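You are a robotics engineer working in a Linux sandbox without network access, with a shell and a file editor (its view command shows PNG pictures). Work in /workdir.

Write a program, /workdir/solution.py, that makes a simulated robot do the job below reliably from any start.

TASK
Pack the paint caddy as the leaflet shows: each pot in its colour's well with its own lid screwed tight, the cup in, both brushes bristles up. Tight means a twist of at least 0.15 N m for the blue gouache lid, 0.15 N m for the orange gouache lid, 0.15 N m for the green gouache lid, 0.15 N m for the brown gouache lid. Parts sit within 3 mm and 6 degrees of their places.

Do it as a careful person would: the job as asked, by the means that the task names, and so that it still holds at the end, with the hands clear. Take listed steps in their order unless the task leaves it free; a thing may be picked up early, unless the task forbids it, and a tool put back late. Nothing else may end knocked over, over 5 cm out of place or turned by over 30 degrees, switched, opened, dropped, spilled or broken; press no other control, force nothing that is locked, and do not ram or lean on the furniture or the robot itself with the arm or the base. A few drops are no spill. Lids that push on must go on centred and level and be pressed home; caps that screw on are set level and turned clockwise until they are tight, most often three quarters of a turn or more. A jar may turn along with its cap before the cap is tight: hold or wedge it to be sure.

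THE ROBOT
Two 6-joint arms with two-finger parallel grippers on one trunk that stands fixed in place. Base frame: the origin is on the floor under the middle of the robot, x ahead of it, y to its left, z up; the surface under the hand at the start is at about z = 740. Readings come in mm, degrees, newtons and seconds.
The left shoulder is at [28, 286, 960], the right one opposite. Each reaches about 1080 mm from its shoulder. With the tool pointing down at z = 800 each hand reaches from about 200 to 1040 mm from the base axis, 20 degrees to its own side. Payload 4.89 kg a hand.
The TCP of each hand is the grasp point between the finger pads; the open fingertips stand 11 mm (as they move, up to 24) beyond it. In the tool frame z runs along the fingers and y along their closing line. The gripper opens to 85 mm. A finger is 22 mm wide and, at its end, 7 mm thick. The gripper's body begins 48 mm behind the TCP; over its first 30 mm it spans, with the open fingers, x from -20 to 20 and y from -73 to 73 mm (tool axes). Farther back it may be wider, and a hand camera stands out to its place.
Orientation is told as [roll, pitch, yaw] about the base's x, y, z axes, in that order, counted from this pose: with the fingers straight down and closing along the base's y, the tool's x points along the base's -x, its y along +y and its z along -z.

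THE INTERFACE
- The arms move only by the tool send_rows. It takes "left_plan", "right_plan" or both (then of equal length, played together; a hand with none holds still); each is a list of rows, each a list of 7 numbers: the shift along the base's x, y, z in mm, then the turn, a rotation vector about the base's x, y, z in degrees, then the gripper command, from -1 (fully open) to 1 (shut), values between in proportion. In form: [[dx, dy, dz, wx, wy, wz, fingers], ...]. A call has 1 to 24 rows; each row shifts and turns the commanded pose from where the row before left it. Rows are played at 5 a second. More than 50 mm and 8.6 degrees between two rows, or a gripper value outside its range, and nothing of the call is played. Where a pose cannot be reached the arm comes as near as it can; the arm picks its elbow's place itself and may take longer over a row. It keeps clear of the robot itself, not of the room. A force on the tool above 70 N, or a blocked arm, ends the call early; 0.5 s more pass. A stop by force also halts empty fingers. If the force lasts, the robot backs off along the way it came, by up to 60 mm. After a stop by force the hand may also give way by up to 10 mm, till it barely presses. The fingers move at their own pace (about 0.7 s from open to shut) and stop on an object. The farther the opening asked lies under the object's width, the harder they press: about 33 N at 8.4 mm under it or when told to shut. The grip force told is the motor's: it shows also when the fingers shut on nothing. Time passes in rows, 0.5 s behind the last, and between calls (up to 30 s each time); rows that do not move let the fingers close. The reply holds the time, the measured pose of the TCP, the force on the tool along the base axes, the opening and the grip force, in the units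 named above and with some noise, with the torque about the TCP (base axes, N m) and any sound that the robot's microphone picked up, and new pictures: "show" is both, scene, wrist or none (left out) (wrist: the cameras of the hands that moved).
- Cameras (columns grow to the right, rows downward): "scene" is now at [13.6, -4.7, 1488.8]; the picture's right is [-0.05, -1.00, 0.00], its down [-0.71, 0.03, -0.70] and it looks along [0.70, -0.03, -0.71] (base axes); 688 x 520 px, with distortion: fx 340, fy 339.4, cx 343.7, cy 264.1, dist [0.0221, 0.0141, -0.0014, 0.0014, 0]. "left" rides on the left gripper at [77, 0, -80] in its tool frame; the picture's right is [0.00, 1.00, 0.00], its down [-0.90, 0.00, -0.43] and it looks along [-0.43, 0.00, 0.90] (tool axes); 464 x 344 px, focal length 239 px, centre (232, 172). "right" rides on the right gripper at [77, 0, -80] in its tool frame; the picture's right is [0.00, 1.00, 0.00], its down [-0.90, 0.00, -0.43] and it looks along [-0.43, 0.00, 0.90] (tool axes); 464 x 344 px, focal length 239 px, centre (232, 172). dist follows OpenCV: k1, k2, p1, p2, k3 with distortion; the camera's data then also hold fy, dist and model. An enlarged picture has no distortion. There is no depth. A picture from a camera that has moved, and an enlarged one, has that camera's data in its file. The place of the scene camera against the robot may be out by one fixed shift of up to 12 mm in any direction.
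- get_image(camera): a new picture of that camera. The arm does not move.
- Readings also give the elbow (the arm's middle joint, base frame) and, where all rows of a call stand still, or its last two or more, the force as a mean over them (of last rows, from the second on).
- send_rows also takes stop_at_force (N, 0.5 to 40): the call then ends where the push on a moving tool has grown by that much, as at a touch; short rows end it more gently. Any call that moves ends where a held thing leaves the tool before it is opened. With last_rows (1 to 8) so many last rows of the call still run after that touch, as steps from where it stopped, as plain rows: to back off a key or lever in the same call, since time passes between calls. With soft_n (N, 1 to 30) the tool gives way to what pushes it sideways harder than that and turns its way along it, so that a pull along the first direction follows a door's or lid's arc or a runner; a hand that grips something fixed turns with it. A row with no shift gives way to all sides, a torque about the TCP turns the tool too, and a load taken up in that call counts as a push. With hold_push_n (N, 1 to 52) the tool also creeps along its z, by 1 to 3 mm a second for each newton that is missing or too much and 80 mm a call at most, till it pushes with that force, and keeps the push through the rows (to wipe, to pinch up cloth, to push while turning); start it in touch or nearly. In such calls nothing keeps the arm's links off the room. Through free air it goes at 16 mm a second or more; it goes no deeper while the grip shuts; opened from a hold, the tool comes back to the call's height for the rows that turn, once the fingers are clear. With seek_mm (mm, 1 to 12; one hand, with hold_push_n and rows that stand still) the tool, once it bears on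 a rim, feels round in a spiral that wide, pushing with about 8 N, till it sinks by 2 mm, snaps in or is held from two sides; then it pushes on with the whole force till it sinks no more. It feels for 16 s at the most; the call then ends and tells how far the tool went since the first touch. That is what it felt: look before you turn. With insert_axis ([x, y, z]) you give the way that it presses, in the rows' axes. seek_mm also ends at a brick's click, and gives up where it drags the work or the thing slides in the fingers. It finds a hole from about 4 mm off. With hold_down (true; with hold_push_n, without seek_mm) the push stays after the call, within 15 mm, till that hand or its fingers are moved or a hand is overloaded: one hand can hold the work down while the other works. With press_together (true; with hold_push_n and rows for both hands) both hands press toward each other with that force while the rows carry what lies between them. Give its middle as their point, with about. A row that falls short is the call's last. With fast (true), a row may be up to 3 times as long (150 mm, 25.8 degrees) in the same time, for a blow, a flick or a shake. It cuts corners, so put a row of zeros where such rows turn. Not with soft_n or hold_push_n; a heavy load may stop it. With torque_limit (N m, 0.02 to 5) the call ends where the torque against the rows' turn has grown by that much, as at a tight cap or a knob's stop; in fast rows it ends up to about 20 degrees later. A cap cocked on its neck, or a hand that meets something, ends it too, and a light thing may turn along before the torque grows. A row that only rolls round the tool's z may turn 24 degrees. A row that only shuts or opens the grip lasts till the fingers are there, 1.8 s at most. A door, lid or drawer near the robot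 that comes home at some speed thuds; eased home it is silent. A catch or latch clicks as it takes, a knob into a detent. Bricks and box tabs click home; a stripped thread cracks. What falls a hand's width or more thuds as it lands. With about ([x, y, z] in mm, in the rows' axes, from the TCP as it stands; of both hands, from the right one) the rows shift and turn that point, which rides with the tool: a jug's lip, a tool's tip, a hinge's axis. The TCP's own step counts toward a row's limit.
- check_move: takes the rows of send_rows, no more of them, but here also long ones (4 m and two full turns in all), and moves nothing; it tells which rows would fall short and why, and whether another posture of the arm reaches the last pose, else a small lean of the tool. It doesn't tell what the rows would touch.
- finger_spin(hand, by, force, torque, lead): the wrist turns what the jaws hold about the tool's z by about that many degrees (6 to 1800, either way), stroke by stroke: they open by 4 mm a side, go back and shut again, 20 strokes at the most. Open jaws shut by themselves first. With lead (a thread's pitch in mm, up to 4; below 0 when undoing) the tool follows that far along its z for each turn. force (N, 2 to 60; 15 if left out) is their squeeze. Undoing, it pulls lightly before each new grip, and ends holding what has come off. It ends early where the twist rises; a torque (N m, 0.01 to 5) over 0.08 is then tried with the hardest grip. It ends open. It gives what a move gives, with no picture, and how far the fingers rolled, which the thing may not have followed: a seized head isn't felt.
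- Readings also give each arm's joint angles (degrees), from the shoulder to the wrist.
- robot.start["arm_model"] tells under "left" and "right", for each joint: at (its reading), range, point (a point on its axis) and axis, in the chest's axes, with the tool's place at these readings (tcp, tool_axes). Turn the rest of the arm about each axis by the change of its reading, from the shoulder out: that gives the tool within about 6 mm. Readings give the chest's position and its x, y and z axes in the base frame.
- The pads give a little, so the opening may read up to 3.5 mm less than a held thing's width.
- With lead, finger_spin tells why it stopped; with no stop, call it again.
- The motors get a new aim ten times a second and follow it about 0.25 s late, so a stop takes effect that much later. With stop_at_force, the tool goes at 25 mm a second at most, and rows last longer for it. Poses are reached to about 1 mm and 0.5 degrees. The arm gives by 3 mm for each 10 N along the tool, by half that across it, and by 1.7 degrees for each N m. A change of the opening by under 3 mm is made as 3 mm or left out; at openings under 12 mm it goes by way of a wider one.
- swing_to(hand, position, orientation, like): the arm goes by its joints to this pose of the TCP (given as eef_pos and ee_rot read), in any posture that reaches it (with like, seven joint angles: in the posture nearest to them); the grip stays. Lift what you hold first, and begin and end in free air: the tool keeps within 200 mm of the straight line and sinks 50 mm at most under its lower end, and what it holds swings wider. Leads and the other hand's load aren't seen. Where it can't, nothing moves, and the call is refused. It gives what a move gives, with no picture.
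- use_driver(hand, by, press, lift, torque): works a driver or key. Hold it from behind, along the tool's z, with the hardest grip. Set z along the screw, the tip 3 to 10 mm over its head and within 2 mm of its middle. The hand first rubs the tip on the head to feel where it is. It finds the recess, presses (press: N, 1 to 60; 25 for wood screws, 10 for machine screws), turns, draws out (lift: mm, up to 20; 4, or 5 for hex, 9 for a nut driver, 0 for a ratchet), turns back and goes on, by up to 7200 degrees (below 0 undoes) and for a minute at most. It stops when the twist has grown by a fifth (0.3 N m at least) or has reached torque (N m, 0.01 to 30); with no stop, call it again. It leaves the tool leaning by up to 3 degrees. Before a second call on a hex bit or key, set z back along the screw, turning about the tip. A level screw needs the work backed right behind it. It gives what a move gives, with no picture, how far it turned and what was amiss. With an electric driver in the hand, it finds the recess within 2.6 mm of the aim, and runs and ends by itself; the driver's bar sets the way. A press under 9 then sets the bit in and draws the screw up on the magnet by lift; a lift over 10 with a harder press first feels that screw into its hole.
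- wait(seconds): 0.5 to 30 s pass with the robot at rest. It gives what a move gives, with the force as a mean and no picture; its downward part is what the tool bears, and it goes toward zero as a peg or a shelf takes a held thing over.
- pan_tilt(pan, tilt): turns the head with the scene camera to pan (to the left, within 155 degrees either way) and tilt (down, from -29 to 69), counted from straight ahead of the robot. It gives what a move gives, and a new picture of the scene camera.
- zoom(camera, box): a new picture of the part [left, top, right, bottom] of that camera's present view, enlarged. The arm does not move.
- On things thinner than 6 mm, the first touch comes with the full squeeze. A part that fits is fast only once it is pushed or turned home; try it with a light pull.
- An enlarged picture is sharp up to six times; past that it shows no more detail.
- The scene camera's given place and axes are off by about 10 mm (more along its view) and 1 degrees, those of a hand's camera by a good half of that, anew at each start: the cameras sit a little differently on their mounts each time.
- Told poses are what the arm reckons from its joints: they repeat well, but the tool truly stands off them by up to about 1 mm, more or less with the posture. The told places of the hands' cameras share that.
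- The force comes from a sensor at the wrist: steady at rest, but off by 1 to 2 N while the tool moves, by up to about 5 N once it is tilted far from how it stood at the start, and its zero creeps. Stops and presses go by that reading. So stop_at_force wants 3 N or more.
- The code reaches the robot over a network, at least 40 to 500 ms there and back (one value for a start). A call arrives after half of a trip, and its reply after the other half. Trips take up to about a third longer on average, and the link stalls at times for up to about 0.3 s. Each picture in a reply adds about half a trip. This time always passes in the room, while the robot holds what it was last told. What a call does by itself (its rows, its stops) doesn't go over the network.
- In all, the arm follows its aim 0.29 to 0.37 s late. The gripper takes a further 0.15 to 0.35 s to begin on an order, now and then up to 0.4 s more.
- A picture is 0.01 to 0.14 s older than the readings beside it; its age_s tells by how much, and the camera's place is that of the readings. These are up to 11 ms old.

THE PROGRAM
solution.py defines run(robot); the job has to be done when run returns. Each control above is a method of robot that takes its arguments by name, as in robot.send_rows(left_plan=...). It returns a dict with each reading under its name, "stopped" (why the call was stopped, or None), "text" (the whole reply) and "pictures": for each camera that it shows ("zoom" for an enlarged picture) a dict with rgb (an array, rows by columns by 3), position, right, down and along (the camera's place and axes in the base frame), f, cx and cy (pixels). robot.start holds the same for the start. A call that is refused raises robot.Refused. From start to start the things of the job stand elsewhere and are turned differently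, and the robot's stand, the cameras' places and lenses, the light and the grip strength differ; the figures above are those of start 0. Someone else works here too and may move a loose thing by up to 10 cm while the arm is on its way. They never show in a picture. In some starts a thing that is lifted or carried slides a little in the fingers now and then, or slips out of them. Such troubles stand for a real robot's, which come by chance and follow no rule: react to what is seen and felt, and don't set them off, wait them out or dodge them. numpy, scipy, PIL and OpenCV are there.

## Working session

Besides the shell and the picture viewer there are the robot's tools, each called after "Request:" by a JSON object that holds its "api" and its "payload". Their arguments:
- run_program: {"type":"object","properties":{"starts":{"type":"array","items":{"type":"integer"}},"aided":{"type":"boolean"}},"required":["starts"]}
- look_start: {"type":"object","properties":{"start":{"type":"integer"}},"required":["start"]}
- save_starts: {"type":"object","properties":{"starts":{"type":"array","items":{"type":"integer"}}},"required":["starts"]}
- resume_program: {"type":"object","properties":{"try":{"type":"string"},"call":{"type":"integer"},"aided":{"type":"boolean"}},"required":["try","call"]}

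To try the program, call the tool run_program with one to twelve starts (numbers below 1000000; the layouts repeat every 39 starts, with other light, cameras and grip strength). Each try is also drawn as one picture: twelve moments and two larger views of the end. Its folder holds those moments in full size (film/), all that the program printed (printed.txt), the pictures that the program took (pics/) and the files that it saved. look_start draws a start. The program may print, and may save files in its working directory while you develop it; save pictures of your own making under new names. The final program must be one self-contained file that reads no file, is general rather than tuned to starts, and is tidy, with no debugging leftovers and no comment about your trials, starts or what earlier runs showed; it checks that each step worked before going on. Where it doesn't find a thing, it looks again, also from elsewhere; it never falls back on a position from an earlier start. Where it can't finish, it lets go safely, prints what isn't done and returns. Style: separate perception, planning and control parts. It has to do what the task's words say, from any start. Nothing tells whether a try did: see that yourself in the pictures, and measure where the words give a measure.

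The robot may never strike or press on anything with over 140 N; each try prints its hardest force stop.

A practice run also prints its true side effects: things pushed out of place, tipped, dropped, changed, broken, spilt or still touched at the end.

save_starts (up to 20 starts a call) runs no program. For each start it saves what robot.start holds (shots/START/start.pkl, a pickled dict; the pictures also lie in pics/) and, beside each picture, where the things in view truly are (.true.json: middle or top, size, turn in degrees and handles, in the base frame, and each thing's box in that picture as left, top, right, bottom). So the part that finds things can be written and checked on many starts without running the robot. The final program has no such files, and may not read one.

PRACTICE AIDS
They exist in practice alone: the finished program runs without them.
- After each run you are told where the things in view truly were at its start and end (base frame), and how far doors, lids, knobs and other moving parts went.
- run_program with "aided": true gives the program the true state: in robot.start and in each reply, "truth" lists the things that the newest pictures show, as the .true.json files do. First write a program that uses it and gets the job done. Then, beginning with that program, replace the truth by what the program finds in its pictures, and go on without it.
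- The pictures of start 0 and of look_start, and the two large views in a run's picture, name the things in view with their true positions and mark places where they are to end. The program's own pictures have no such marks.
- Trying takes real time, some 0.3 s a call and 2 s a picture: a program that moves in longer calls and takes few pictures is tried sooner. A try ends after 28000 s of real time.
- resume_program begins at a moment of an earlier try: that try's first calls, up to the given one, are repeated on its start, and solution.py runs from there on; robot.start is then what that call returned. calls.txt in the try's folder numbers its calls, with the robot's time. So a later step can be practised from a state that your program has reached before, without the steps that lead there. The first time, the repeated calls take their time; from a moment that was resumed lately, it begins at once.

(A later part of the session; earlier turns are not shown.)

Request:
{"api": "run_program", "payload": {"starts": [4], "aided": true}}

```text
start 4: the program ran to its end; ended at 46 s after 41 calls; force stops 0; side effects: none; picture: runs/012_start4/film.png
truly, at the start (base frame, mm): wooden paint caddy middle [775.0, -75.0, 758.0], turned -90.0 degrees; blue gouache pot middle [684.0, 154.0, 777.0], turned 70.0 degrees; orange gouache pot middle [673.0, 304.0, 777.0], turned 89.0 degrees; green gouache pot middle [847.0, 84.0, 777.0], turned -175.0 degrees; brown gouache pot middle [856.0, 236.0, 777.0], turned -96.0 degrees; white brush cup middle [900.0, -79.0, 763.0], turned 71.0 degrees; thick stencil brush middle [863.0, -265.0, 770.0], turned -90.0 degrees; thin stencil brush middle [863.0, -325.0, 768.0], turned -90.0 degrees; blue gouache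 lid middle [561.0, -537.0, 746.0], turned 68.0 degrees; orange gouache lid middle [877.0, -391.0, 758.0], turned -109.0 degrees; green gouache lid middle [564.0, -323.0, 746.0], turned -79.0 degrees; brown gouache lid middle [569.0, -452.0, 746.0], turned 105.0 degrees; lid ware board middle [825.0, -360.0, 753.0], turned -90.0 degrees; paint pot ware board middle [825.0, 210.0, 746.0], turned -90.0 degrees
truly, at the end (base frame, mm): wooden paint caddy middle [775.0, -75.0, 758.0], turned -90.0 degrees; blue gouache pot middle [684.0, 154.0, 777.0], turned 70.0 degrees; orange gouache pot middle [673.0, 304.0, 777.0], turned 89.0 degrees; green gouache pot middle [847.0, 84.0, 777.0], turned -175.0 degrees; brown gouache pot middle [856.0, 236.0, 777.0], turned -96.0 degrees; white brush cup middle [900.0, -79.0, 763.0], turned 71.0 degrees; thick stencil brush middle [863.0, -265.0, 770.0], turned -90.0 degrees; thin stencil brush middle [863.0, -325.0, 768.0], turned -90.0 degrees; blue gouache lid middle [561.0, -537.0, 746.0], turned 68.0 degrees; orange gouache lid middle [877.0, -391.0, 758.0], turned -109.0 degrees; green gouache lid middle [564.0, -323.0, 746.0], turned -79.0 degrees; brown gouache lid middle [569.0, -452.0, 746.0], turned 105.0 degrees; paint pot ware board middle [825.0, 210.0, 746.0], turned -90.0 degrees; paint caddy leaflet middle [1090.0, -75.0, 873.0], turned -90.0 degrees
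  41   46 n.py", line 1824, in <lambda>
    hook(Sight,'closer_look',lambda s,r,arm,t:(LOG('look',t.name,arm.side[0],err(r)),keep('look',s,_last[0],thing=t,seen=r)))
                                                                                     ~~~~^^^^^^^^^^^^^^^^^^^^^^^^^^^^^^^^^^
  File "solution.py", line 1821, in keep
    SHOTS.append(pickle.dumps(dict(tag=tag,n=TAP.n,view=v,world=self.world,T=TAP.T,**k)))
                 ~~~~~~~~~~~~^^^^^^^^^^^^^^^^^^^^^^^^^^^^^^^^^^^^^^^^^^^^^^^^^^^^^^^^^^^
_pickle.PicklingError: Can't pickle <class '<run_path>.View'>: import of module '<run_path>' failed

clock 46 calls 41
```

```bash
cd /workdir/dev; ls -la; wc -l *.py; cat z_dev.py; cat build.sh; cat ../runs/012_start4/log.txt
```

```text
total 232
drwxr-xr-x 2 agent agent  4096 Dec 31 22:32 .
drwxr-xr-x 8 agent agent  4096 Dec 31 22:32 ..
-rw-r--r-- 1 agent agent  5929 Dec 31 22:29 a_geom.py
-rw-r--r-- 1 agent agent  8150 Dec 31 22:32 b_model.py
-rwxr-xr-x 1 agent agent   149 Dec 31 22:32 build.sh
-rw-r--r-- 1 agent agent  5095 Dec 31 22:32 c0_cam.py
-rw-r--r-- 1 agent agent  1759 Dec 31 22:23 c0b_paint.py
-rw-r--r-- 1 agent agent 10242 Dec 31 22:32 c1_caddy.py
-rw-r--r-- 1 agent agent 12645 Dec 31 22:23 c2_parts.py
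-rw-r--r-- 1 agent agent  3573 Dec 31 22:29 c3_bench.py
-rw-r--r-- 1 agent agent  7100 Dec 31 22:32 c4_sight.py
-rw-r--r-- 1 agent agent  2776 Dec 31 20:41 collect.py
-rw-r--r-- 1 agent agent 16565 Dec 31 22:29 d_plan.py
-rw-r--r-- 1 agent agent  1274 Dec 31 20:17 e1.py
-rw-r--r-- 1 agent agent  1623 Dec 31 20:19 e2.py
-rw-r--r-- 1 agent agent   558 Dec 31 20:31 e3.py
-rw-r--r-- 1 agent agent   603 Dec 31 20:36 e4.py
-rw-r--r-- 1 agent agent  7850 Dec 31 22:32 e_ctl.py
-rw-r--r-- 1 agent agent  8990 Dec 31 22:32 e_job.py
-rw-r--r-- 1 agent agent  3137 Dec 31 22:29 lib.py
-rw-r--r-- 1 agent agent   976 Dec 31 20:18 m1.py
-rw-r--r-- 1 agent agent  1607 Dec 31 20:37 m2.py
-rw-r--r-- 1 agent agent   819 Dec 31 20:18 mont.py
-rw-r--r-- 1 agent agent   783 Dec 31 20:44 t1.py
-rw-r--r-- 1 agent agent   861 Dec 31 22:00 t10.py
-rw-r--r-- 1 agent agent   762 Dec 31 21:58 t11.py
-rw-r--r-- 1 agent agent  1550 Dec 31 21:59 t12.py
-rw-r--r-- 1 agent agent   912 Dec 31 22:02 t13.py
-rw-r--r-- 1 agent agent  1842 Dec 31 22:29 t14.py
-rw-r--r-- 1 agent agent  1623 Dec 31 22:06 t15.py
-rw-r--r-- 1 agent agent  1220 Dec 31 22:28 t16.py
-rw-r--r-- 1 agent agent   574 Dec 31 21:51 t2.py
-rw-r--r-- 1 agent agent   412 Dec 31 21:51 t3.py
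-rw-r--r-- 1 agent agent  1318 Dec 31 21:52 t4.py
-rw-r--r-- 1 agent agent  1241 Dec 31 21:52 t5.py
-rw-r--r-- 1 agent agent   344 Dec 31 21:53 t6.py
-rw-r--r-- 1 agent agent   782 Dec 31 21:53 t7.py
-rw-r--r-- 1 agent agent  3210 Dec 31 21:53 t8.py
-rw-r--r-- 1 agent agent   637 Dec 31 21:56 t9.py
-rw-r--r-- 1 agent agent   356 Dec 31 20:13 truth.py
-rw-r--r-- 1 agent agent  2996 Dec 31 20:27 x_lib.py
-rw-r--r-- 1 agent agent  3653 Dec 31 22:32 z_dev.py
   154 a_geom.py
   179 b_model.py
   109 c0_cam.py
    32 c0b_paint.py
   189 c1_caddy.py
   232 c2_parts.py
    60 c3_bench.py
   137 c4_sight.py
    42 collect.py
   313 d_plan.py
    19 e1.py
    17 e2.py
     6 e3.py
     9 e4.py
   179 e_ctl.py
   202 e_job.py
    53 lib.py
    17 m1.py
    29 m2.py
    14 mont.py
    13 t1.py
    16 t10.py
    10 t11.py
    33 t12.py
    16 t13.py
    28 t14.py
    23 t15.py
    14 t16.py
    10 t2.py
    10 t3.py
    24 t4.py
    23 t5.py
     6 t6.py
    15 t7.py
    47 t8.py
    12 t9.py
     7 truth.py
    45 x_lib.py
    56 z_dev.py
  2400 total


import pickle, time, traceback
def _tn(n): return n.replace(' gouache','').replace(' stencil','').replace('white brush ','')
class Tap:
    def __init__(s,r): s.r=r; s.T={}; s.clock=0; s.verbose=False; s.note(r.start)
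    def note(s,rep):
        s.T.update({_tn(t['name']):t for t in rep.get('truth') or []}); s.clock=rep.get('clock',s.clock)
    def __getattr__(s,k):
        f=getattr(s.r,k)
        if not callable(f) or k=='Refused': return f
        def g(**a):
            rep=f(**a); s.note(rep); s.last=rep; s.n=s.__dict__.get('n',0)+1
            if rep.get('stopped') and 'stop_at_force' not in a and 'torque_limit' not in a: LOG('   STOP',rep['stopped'][:120])
            if 'seek_mm' in a: LOG('   seek:',[l for l in rep['text'].split('\n') if 'felt' in l or 'seek' in l or 'sank' in l][:2] or rep['text'][:200])
            for l in rep.get('text','').split('\n'):
                if any(w in l for w in('thud','crack','heard','sound')): LOG('   SOUND',l[:100])
            return rep
        return g
TAP=None; LINES=[]; SHOTS=[]
def LOG(*a):
    LINES.append('%4d %4.0f '%(TAP.__dict__.get('n',0),TAP.clock)+' '.join(np.array2string(np.round(x,1),separator=' ',suppress_small=True) if isinstance(x,np.ndarray) else '%.2f'%x if isinstance(x,float) else str(x) for x in a))
def err(t):
    if t is None: return 'None'
    q=TAP.T.get(t.name)
    return np.append(t.centre-q['centre'],[t.tilt,q['tilt']]) if q else np.append(t.centre,t.tilt)
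def hook(cls,name,after):
    f=getattr(cls,name)
    def g(self,*a,**k):
        r=f(self,*a,**k); after(self,r,*a,**k); return r
    setattr(cls,name,g)
def keep(tag,self,view,**k):
    import copy
    v=copy.copy(view); v.maps={}; v.tone=None; cam=copy.copy(v.camera); cam.whole=None; v.camera=cam
    SHOTS.append(pickle.dumps(dict(tag=tag,n=TAP.n,view=v,world=self.world,T=TAP.T,**k)))
_last=[None]
hook(Eyes,'close_up',lambda s,r,*a:_last.__setitem__(0,r))
hook(Sight,'closer_look',lambda s,r,arm,t:(LOG('look',t.name,arm.side[0],err(r)),keep('look',s,_last[0],thing=t,seen=r)))
hook(Sight,'is_at',lambda s,r,t,arm=None:(LOG('is_at',t.name,err(r),'off',r.centre-t.centre if r else ''),keep('is_at',s,_last[0],thing=t,seen=r)))
hook(Sight,'held',lambda s,r,v,arm:(LOG('held',err(r),'slip',np.append(r.moved(np.linalg.inv(arm.pose)).centre-arm.load.centre,angle_between(r.axis,arm.load.moved(arm.pose).axis)) if r else ''),keep('held',s,v,thing=arm.load.moved(arm.pose),seen=r)))
hook(Sight,'socket',lambda s,r,v,n:LOG('socket',r.centre-s.world.place(n).centre if r else None))
hook(Sight,'survey',lambda s,r,names:LOG('survey',[n for n in names if n not in s.world.things],*[(n,err(t).round(0).tolist()) for n,t in s.world.things.items() if n in names and (n not in TAP.T or np.abs(err(t)[:3]).max()>3.5)]))
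hook(Arm,'pick',lambda s,r,t,g,o:LOG('picked',t.name,'w %.1f f %.0f lean %.0f'%(s.opening,s.read('finger_force'),180-angle_between(s.load.axis,UP))))
hook(Arm,'lower',lambda s,r,f,**k:LOG('lower short %.1f'%r,'F',s.force-s.idle_force,'xy',(s.pose-f)[:2,3]))
hook(Arm,'insert',lambda s,r,f,d:LOG('insert',r,(s.pose-f)[:3,3]))
hook(Arm,'twist',lambda s,r,c,sw,p,t,pace:LOG('twist %.0f/%.0f push %.0f'%(r[0],sw,p),(r[1] or '')[:40],'z %.1f'%s.pose[2,3],s.force-s.idle_force))
hook(Job,'calibrate',lambda s,r:LOG('caddy',s.world.caddy[:2,3],yaw_of(s.world.caddy)))
_run=run
def run(robot):
    global TAP
    TAP=Tap(robot)
    try: _run(TAP)
    except Exception: LOG(traceback.format_exc()[-600:]); print(LINES[-1])
    finally:
        open('log.txt','w').write('\n'.join(LINES)+'\n'); pickle.dump(SHOTS,open('views.pkl','wb'))
        print('clock %.0f calls %d'%(TAP.clock,TAP.n))
#!/bin/bash
cd /workdir/dev; cat $(ls [a-e]*_*.py | LC_ALL=C sort) $* > ../solution.py; python3 -m py_compile ../solution.py && wc -l ../solution.py
  26   37 caddy [774.7 -74.4] -90.03
  39   37 survey []
  41   46 look brown pot l [-1.2  0.6  0.2  0.   0. ]
  41   46 n.py", line 1824, in <lambda>
    hook(Sight,'closer_look',lambda s,r,arm,t:(LOG('look',t.name,arm.side[0],err(r)),keep('look',s,_last[0],thing=t,seen=r)))
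                                                                                     ~~~~^^^^^^^^^^^^^^^^^^^^^^^^^^^^^^^^^^
  File "solution.py", line 1821, in keep
    SHOTS.append(pickle.dumps(dict(tag=tag,n=TAP.n,view=v,world=self.world,T=TAP.T,**k)))
                 ~~~~~~~~~~~~^^^^^^^^^^^^^^^^^^^^^^^^^^^^^^^^^^^^^^^^^^^^^^^^^^^^^^^^^^^
_pickle.PicklingError: Can't pickle <class '<run_path>.View'>: import of module '<run_path>' failed
```

```bash
cd /workdir/dev; cat e_ctl.py e_job.py
```

```text
# ======================================================================================
# Control
# ======================================================================================

COMPLIANCE = 0.3
SEATED = 2.5


class Trouble(Exception):
    """A step did not go as planned; the job looks again and tries anew."""


class Arm:
    """Moves one hand and keeps its latest readings."""

    def __init__(self, robot, readings, side, world):
        self.robot, self.readings, self.side = robot, readings, side
        self.kin = Kinematics(robot.start, side)
        self.planner = GraspPlanner(self.kin, world)
        self.fingers = self.command_for(self.opening)
        self.load, self.idle_force = None, self.force

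    @staticmethod
    def command_for(opening):
        return float(np.clip(1.0 - 2.0 * opening / FULL_OPENING, -1.0, 1.0))

    def read(self, what):
        return self.readings[self.side + "_" + what]

    @property
    def pose(self):
        rotation = Rotation.from_euler("xyz", self.read("ee_rot"), degrees=True).as_matrix()
        return pose(rotation @ TOOL_DOWN, self.read("eef_pos"))

    @property
    def opening(self):
        return float(self.read("width"))

    @property
    def force(self):
        return np.array(self.read("ft_force"), float)

    @property
    def state(self):
        return HandState(self.pose, self.opening, self.load)

    def play(self, rows, **options):
        """Sends rows of [shift, turn] or [shift, turn, fingers]; tells why they were stopped, if they were."""
        rows = [[float(v) for v in row] + [self.fingers] * (7 - len(row)) for row in rows]
        for first in range(0, len(rows), 24):
            reply = self.robot.send_rows(**{self.side + "_plan": rows[first:first + 24]}, **options)
            self.readings.update(reply)
            if reply["stopped"]:
                return reply["stopped"]
        return None

    def rest(self, seconds=0.5):
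        self.readings.update(self.robot.wait(seconds=seconds))

    def rows_through(self, frames, step, turn_step=8.0):
        """Evenly paced rows from the present pose through the poses."""
        frames = [self.pose] + list(frames)
        turns = Rotation.from_matrix([f[:3, :3] for f in frames])
        places = np.array([f[:3, 3] for f in frames])
        cost = np.maximum(np.linalg.norm(np.diff(places, axis=0), axis=1) / step,
                          np.degrees((turns[1:] * turns[:-1].inv()).magnitude()) / turn_step)
        ticks = np.concatenate([[0.0], np.cumsum(cost + 1e-6)])
        times = np.linspace(0.0, ticks[-1], int(np.ceil(ticks[-1])) + 1)
        turns = Slerp(ticks, turns)(times)
        places = np.column_stack([np.interp(times, ticks, column) for column in places.T])
        return np.hstack([np.diff(places, axis=0), (turns[1:] * turns[:-1].inv()).as_rotvec(degrees=True)]).tolist()

    def move(self, frames, step=40.0, settle=1, **options):
        return self.play(self.rows_through(frames, step) + [[0.0] * 6] * settle, **options)

    def travel(self, goal, opening=None):
        """Goes to a pose in free air, clear of everything known."""
        if opening is not None:
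            self.fingers = self.command_for(opening)
        way = self.planner.route(self.pose, goal, max(self.opening, opening or 0.0), self.load)
        if way is None:
            raise Trouble("no clear way for the %s hand" % self.side)
        stopped = self.move(way, step=32.0 if self.load else 44.0, settle=2)
        if stopped or np.linalg.norm(self.pose[:3, 3] - goal[:3, 3]) > 5.0:
            raise Trouble("the %s hand did not arrive: %s" % (self.side, stopped))

    def park(self):
        goal = pose(TOOL_DOWN, PARK[self.side])
        if np.linalg.norm(self.pose[:3, 3] - goal[:3, 3]) > 10.0:
            self.travel(goal)

    def nudge(self, offset, **options):
        return self.move([shifted(self.pose, offset)], **options)

    def set_fingers(self, opening):
        self.fingers = self.command_for(opening)
        self.play([[0.0] * 6] * 3)

    def holds(self, shape):
        return -4.5 < self.opening - 2 * shape.radius < 2.5 and self.read("finger_force") > 5.0

    def close_on(self, shape):
        """Shuts the fingers on a thing; the thin-walled cup gets a light grip."""
        self.set_fingers(2 * shape.radius - 4.0 if shape is CUP else 0.0)
        if not self.holds(shape):
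            self.rest()
        return self.holds(shape)

    def unload(self):
        """Takes the downward push off the tool."""
        push = self.force[2] - self.idle_force[2]
        if push > 2.0:
            self.play([[0.0, 0.0, COMPLIANCE * (push - 1.0), 0.0, 0.0, 0.0], [0.0] * 6])

    def let_go(self, opening):
        self.set_fingers(opening)
        self.load = None

    def withdraw(self):
        """Draws the fingers back along their own line."""
        self.move([backed(self.pose, APPROACH)], step=22.0)

    def reach_for(self, grasp):
        """Goes down to a grasp along the fingers' line; false where they meet something on the way."""
        self.idle_force = self.force
        away = np.linalg.norm(self.pose[:3, 3] - grasp[:3, 3])
        stopped = self.move([backed(grasp, min(away, 50.0))], step=22.0, settle=0)
        stopped = stopped or self.move([grasp], step=5.0, stop_at_force=8.0)
        return not stopped or np.linalg.norm(self.pose[:3, 3] - grasp[:3, 3]) < 2.5

    def pick(self, thing, grasp, opening):
        if not self.reach_for(grasp):
            self.withdraw()
            raise Trouble("the fingers met something on their way to the " + thing.name)
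        if not self.close_on(thing.shape):
            self.let_go(opening)
            self.withdraw()
            raise Trouble("the fingers missed the " + thing.name)
        tool = self.pose
        load = thing.moved(np.linalg.inv(tool))
        self.load = Thing(thing.name, load.centre * [1, 0, 1], load.axis * [1, 0, 1])
        if self.nudge(16.0 * UP, step=8.0) or not self.holds(thing.shape):
            raise Trouble("the %s slipped out" % thing.name)

    def lower(self, frame, beyond=4.0):
        """Lowers the held thing to that pose of the tool until it touches; gives how far above the pose it stopped."""
        self.move([shifted(frame, -beyond * UP)], step=3.0, stop_at_force=5.0)
        return float(self.pose[2, 3] - frame[2, 3])

    def insert(self, frame, depth):
        """Lowers the held thing into a socket of that depth, feeling for it if need be; true once it is seated."""
        self.move([shifted(frame, (depth + 20.0) * UP), shifted(frame, (depth + 5.0) * UP)], step=14.0, settle=2)
        self.move([shifted(frame, (depth + 4.0) * UP)], settle=1)
        self.idle_force = self.force
        short = self.lower(frame)
        if short > SEATED:
            self.unload()
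            self.play([[0.0] * 6] * 4, hold_push_n=9.0, seek_mm=3.0, insert_axis=[0.0, 0.0, -1.0])
            short = float(self.pose[2, 3] - frame[2, 3])
        self.unload()
        return short <= SEATED

    def twist(self, centre, sweep, push, torque, pace):
        """Turns clockwise about the plumb line through the centre, pushing down; gives the turn and whether it met that torque."""
        before = self.pose
        options = dict(hold_push_n=push, insert_axis=[0.0, 0.0, -1.0])
        self.play([[0.0] * 6] * 5, **options)
        count = int(np.ceil(sweep / pace))
        about = [float(v) for v in (centre - self.pose[:3, 3]) * [1, 1, 0]]
        turned, stopped = 0.0, None
        for first in range(0, count, 16):
            start = self.pose
            stopped = self.play([[0.0] * 5 + [-sweep / count]] * min(16, count - first), torque_limit=torque, **options)
            turned -= turn_vector(self.pose[:3, :3] @ start[:3, :3].T)[2]
            if stopped:
                break
        return turned, stopped


# ======================================================================================
# The job
# ======================================================================================

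ORDER = [c + " pot" for c in COLOURS] + [c + " lid" for c in COLOURS] + ["cup", "thick brush", "thin brush"]
SOCKET_DEPTH = {"pot": 14.5, "cup": 14.5, "lid": 9.0, "brush": 30.0}
LID_TRAVEL = 4.0
HEAD_AIMS = ((-8.0, 44.0), (0.0, 48.0), (-16.0, 40.0))


class Job:
    def __init__(self, robot):
        self.world, self.eyes = World(), Eyes(robot)
        readings = dict(robot.start)
        self.arms = {side: Arm(robot, readings, side, self.world) for side in ("left", "right")}
        self.planners = {side: arm.planner for side, arm in self.arms.items()}
        self.sight = Sight(self.eyes, self.world)
        self.done = set()

    def use(self, side):
        """That arm, with the other one out of its way."""
        self.arms["left" if side == "right" else "right"].park()
        return self.arms[side]

    def park(self):
        for arm in self.arms.values():
            arm.park()

    # ---- getting to know the scene

    def prepare(self):
        self.park()
        for aim in HEAD_AIMS:
            self.eyes.aim_head(*aim)
            if self.sight.find_caddy() is not None:
                break
        else:
            raise Trouble("the caddy is not in sight")
        self.sight.measure_furniture()
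        self.calibrate()
        self.sight.measure_furniture()
        self.sight.survey(ORDER)

    def calibrate(self):
        """Finds how the three cameras sit, by showing each of them the caddy's rings."""
        world = self.world
        for _ in range(3):
            sightings, middle = [self.sight.find_caddy()], world.caddy[:3, 3] + CADDY_SIZE[2] * UP
            for side, arm in self.arms.items():
                views = []
                for yaw, distance, lean in ((-70, 250.0, 0), (0, 290.0, 20), (70, 250.0, 0)):
                    frame = arm.planner.viewpoint(middle, distance, yaw, lean)
                    if frame is not None:
                        self.use(side).travel(frame, FULL_OPENING)
                        views.append(self.eyes.whole(side, arm.state))
                self.eyes.cameras[side].balance(views)
                sightings += [ring_sighting(view, world.caddy) for view in views]
            self.park()
            sightings = [s for s in sightings + [ring_sighting(self.sight.caddy_view(world.caddy), world.caddy)] if s]
            names = [s.view.camera.name for s in sightings]
            if all(names.count(name) >= 2 for name in self.eyes.cameras):
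                caddy = calibrate(sightings, world.caddy)
                if max(np.std(s.misses(caddy)) for s in sightings) < 2.0:
                    world.caddy = caddy
                    return
            for camera in self.eyes.cameras.values():
                camera.error = np.eye(4)
        raise Trouble("the cameras could not be calibrated on the caddy")

    # ---- moving one part

    def fetch(self, name):
        """Takes the part in a hand; gives the arm and the move that it is on."""
        world = self.world
        for _ in range(4):
            thing = world.things[name]
            move = plan_move(self.planners, world, thing)
            if move is None:
                raise Trouble("no grasp on the " + name)
            arm = self.use(move.side)
            arm.travel(backed(move.grasp, APPROACH), move.opening)
            seen = self.sight.closer_look(arm, thing)
            if seen is None:
                raise Trouble("the %s is not where it was" % name)
            world.things[name] = seen
            if np.linalg.norm(seen.centre - thing.centre) < 7.0 and angle_between(seen.axis, thing.axis) < 7.0:
                grasp = following(move.grasp, thing, seen)
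                grasp = shifted(grasp, max(min(seen.lowest, world.level_at(seen.centre)) + 1.2
                                           - lowest_point(grasp, 2 * seen.shape.radius), 0.0) * UP)
                if arm.planner.taking(seen, grasp):
                    arm.pick(seen, grasp, move.opening)
                    del world.things[name]
                    return arm, move
        raise Trouble("the %s could not be lined up with the fingers" % name)

    def hover(self, arm, goal):
        """Carries the held thing to above the goal, and measures there how it sits in the fingers."""
        for _ in range(3):
            placing = arm.planner.placing(arm.load, goal)
            if placing is None:
                raise Trouble("the %s can't be set down as it is held" % goal.name)
            arm.travel(shifted(placing[1], HOVER * UP))
            view = self.eyes.whole(arm.side, arm.state)
            seen = self.sight.held(view, arm) if arm.holds(goal.shape) else None
            if seen is None:
                raise Trouble("the %s is not in the fingers as it should be" % goal.name)
            arm.load = seen.moved(np.linalg.inv(arm.pose))
            if angle_between(seen.axis, goal.axis) < 5.0:
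                return view
        raise Trouble("the %s keeps slipping" % goal.name)

    def release(self, arm, thing):
        arm.let_go(2 * thing.shape.radius + 10.0)
        self.world.things[thing.name] = thing
        arm.withdraw()

    def put_aside(self, arm, goal):
        self.hover(arm, goal)
        frame = following(arm.pose, arm.load.moved(arm.pose), goal)
        arm.move([shifted(frame, 10.0 * UP)], step=18.0, settle=2)
        arm.idle_force = arm.force
        arm.lower(frame)
        arm.unload()
        self.release(arm, goal)

    def put_in(self, arm, name):
        world = self.world
        place = world.place(name)
        raised = lambda t: Thing(name, t.centre + LID_TRAVEL * UP * (t.shape is LID), UP)
        for _ in range(3):
            view = self.hover(arm, raised(place))
            socket = self.sight.socket(view, name)
            if socket is None:
                raise Trouble("the place for the %s is not where it was" % name)
            frame = following(arm.pose, arm.load.moved(arm.pose), raised(socket))
            if arm.insert(frame, SOCKET_DEPTH[place.shape.kind]):
                self.release(arm, raised(place))
                return
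            arm.nudge(20.0 * UP, step=8.0)
        raise Trouble("the %s does not go in" % name)

    def screw(self, name):
        """Turns a lid that sits on its pot until it is tight."""
        world, opening = self.world, 2 * LID.radius + 12.0
        lid = world.things[name]
        options = [(plan, side) for side, p in self.planners.items() for plan in [p.stroke(lid, opening)] if plan]
        if not options:
            raise Trouble("no hand can turn the " + name)
        near = lambda side: np.linalg.norm(self.arms[side].pose[:3, 3] - lid.centre) < 200.0
        (_, spin, lean, sweep), side = min(options, key=lambda o: o[0][0] - 5.0 * near(o[1]))
        arm = self.use(side)
        arm.travel(backed(gripping(lid, spin, lean, 0.0), APPROACH), opening)
        seen = self.sight.is_at(lid, arm)
        if seen is None:
            raise Trouble("the %s is not on its pot" % name)
        lid = Thing(name, [*seen.centre[:2], lid.centre[2]], UP)
        if not arm.reach_for(gripping(lid, spin, lean, -1.0)):
            arm.withdraw()
            raise Trouble("the fingers met something on their way to the " + name)
        total, left, seated, tight = 0.0, sweep, False, False
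        while not tight and total < 1300.0:
            if not arm.close_on(LID):
                break
            while left > (25.0 if seated else 5.0) and not tight:
                push = 0.5 * arm.read("finger_force") if seated else 10.0
                turned, stopped = arm.twist(lid.centre, left, push, *((0.26, 5.0) if seated else (0.1, 8.0)))
                total, left = total + turned, left - turned
                tight, seated = seated and bool(stopped), seated or bool(stopped)
            arm.unload()
            arm.let_go(opening)
            if not tight:
                arm.move([gripping(lid, s, lean, -1.0) for s in np.linspace(spin - sweep + left, spin, 30)], settle=1)
                left = sweep
        arm.withdraw()
        world.things[name] = world.place(name)
        if not tight:
            raise Trouble("the %s does not get tight" % name)

    def pack(self, name):
        for _ in range(4):
            arm, move = self.fetch(name)
            if flat_distance(move.goal.centre, self.world.place(name).centre) > 1.0:
                self.put_aside(arm, move.goal)
                continue
            self.put_in(arm, name)
            if move.thing.shape is LID:
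                self.screw(name)
            self.done.add(name)
            return
        raise Trouble("the %s could not be brought to its place" % name)

    def run(self):
        self.prepare()
        for name in ORDER:
            self.pack(name)
        self.park()


def run(robot):
    Job(robot).run()
```

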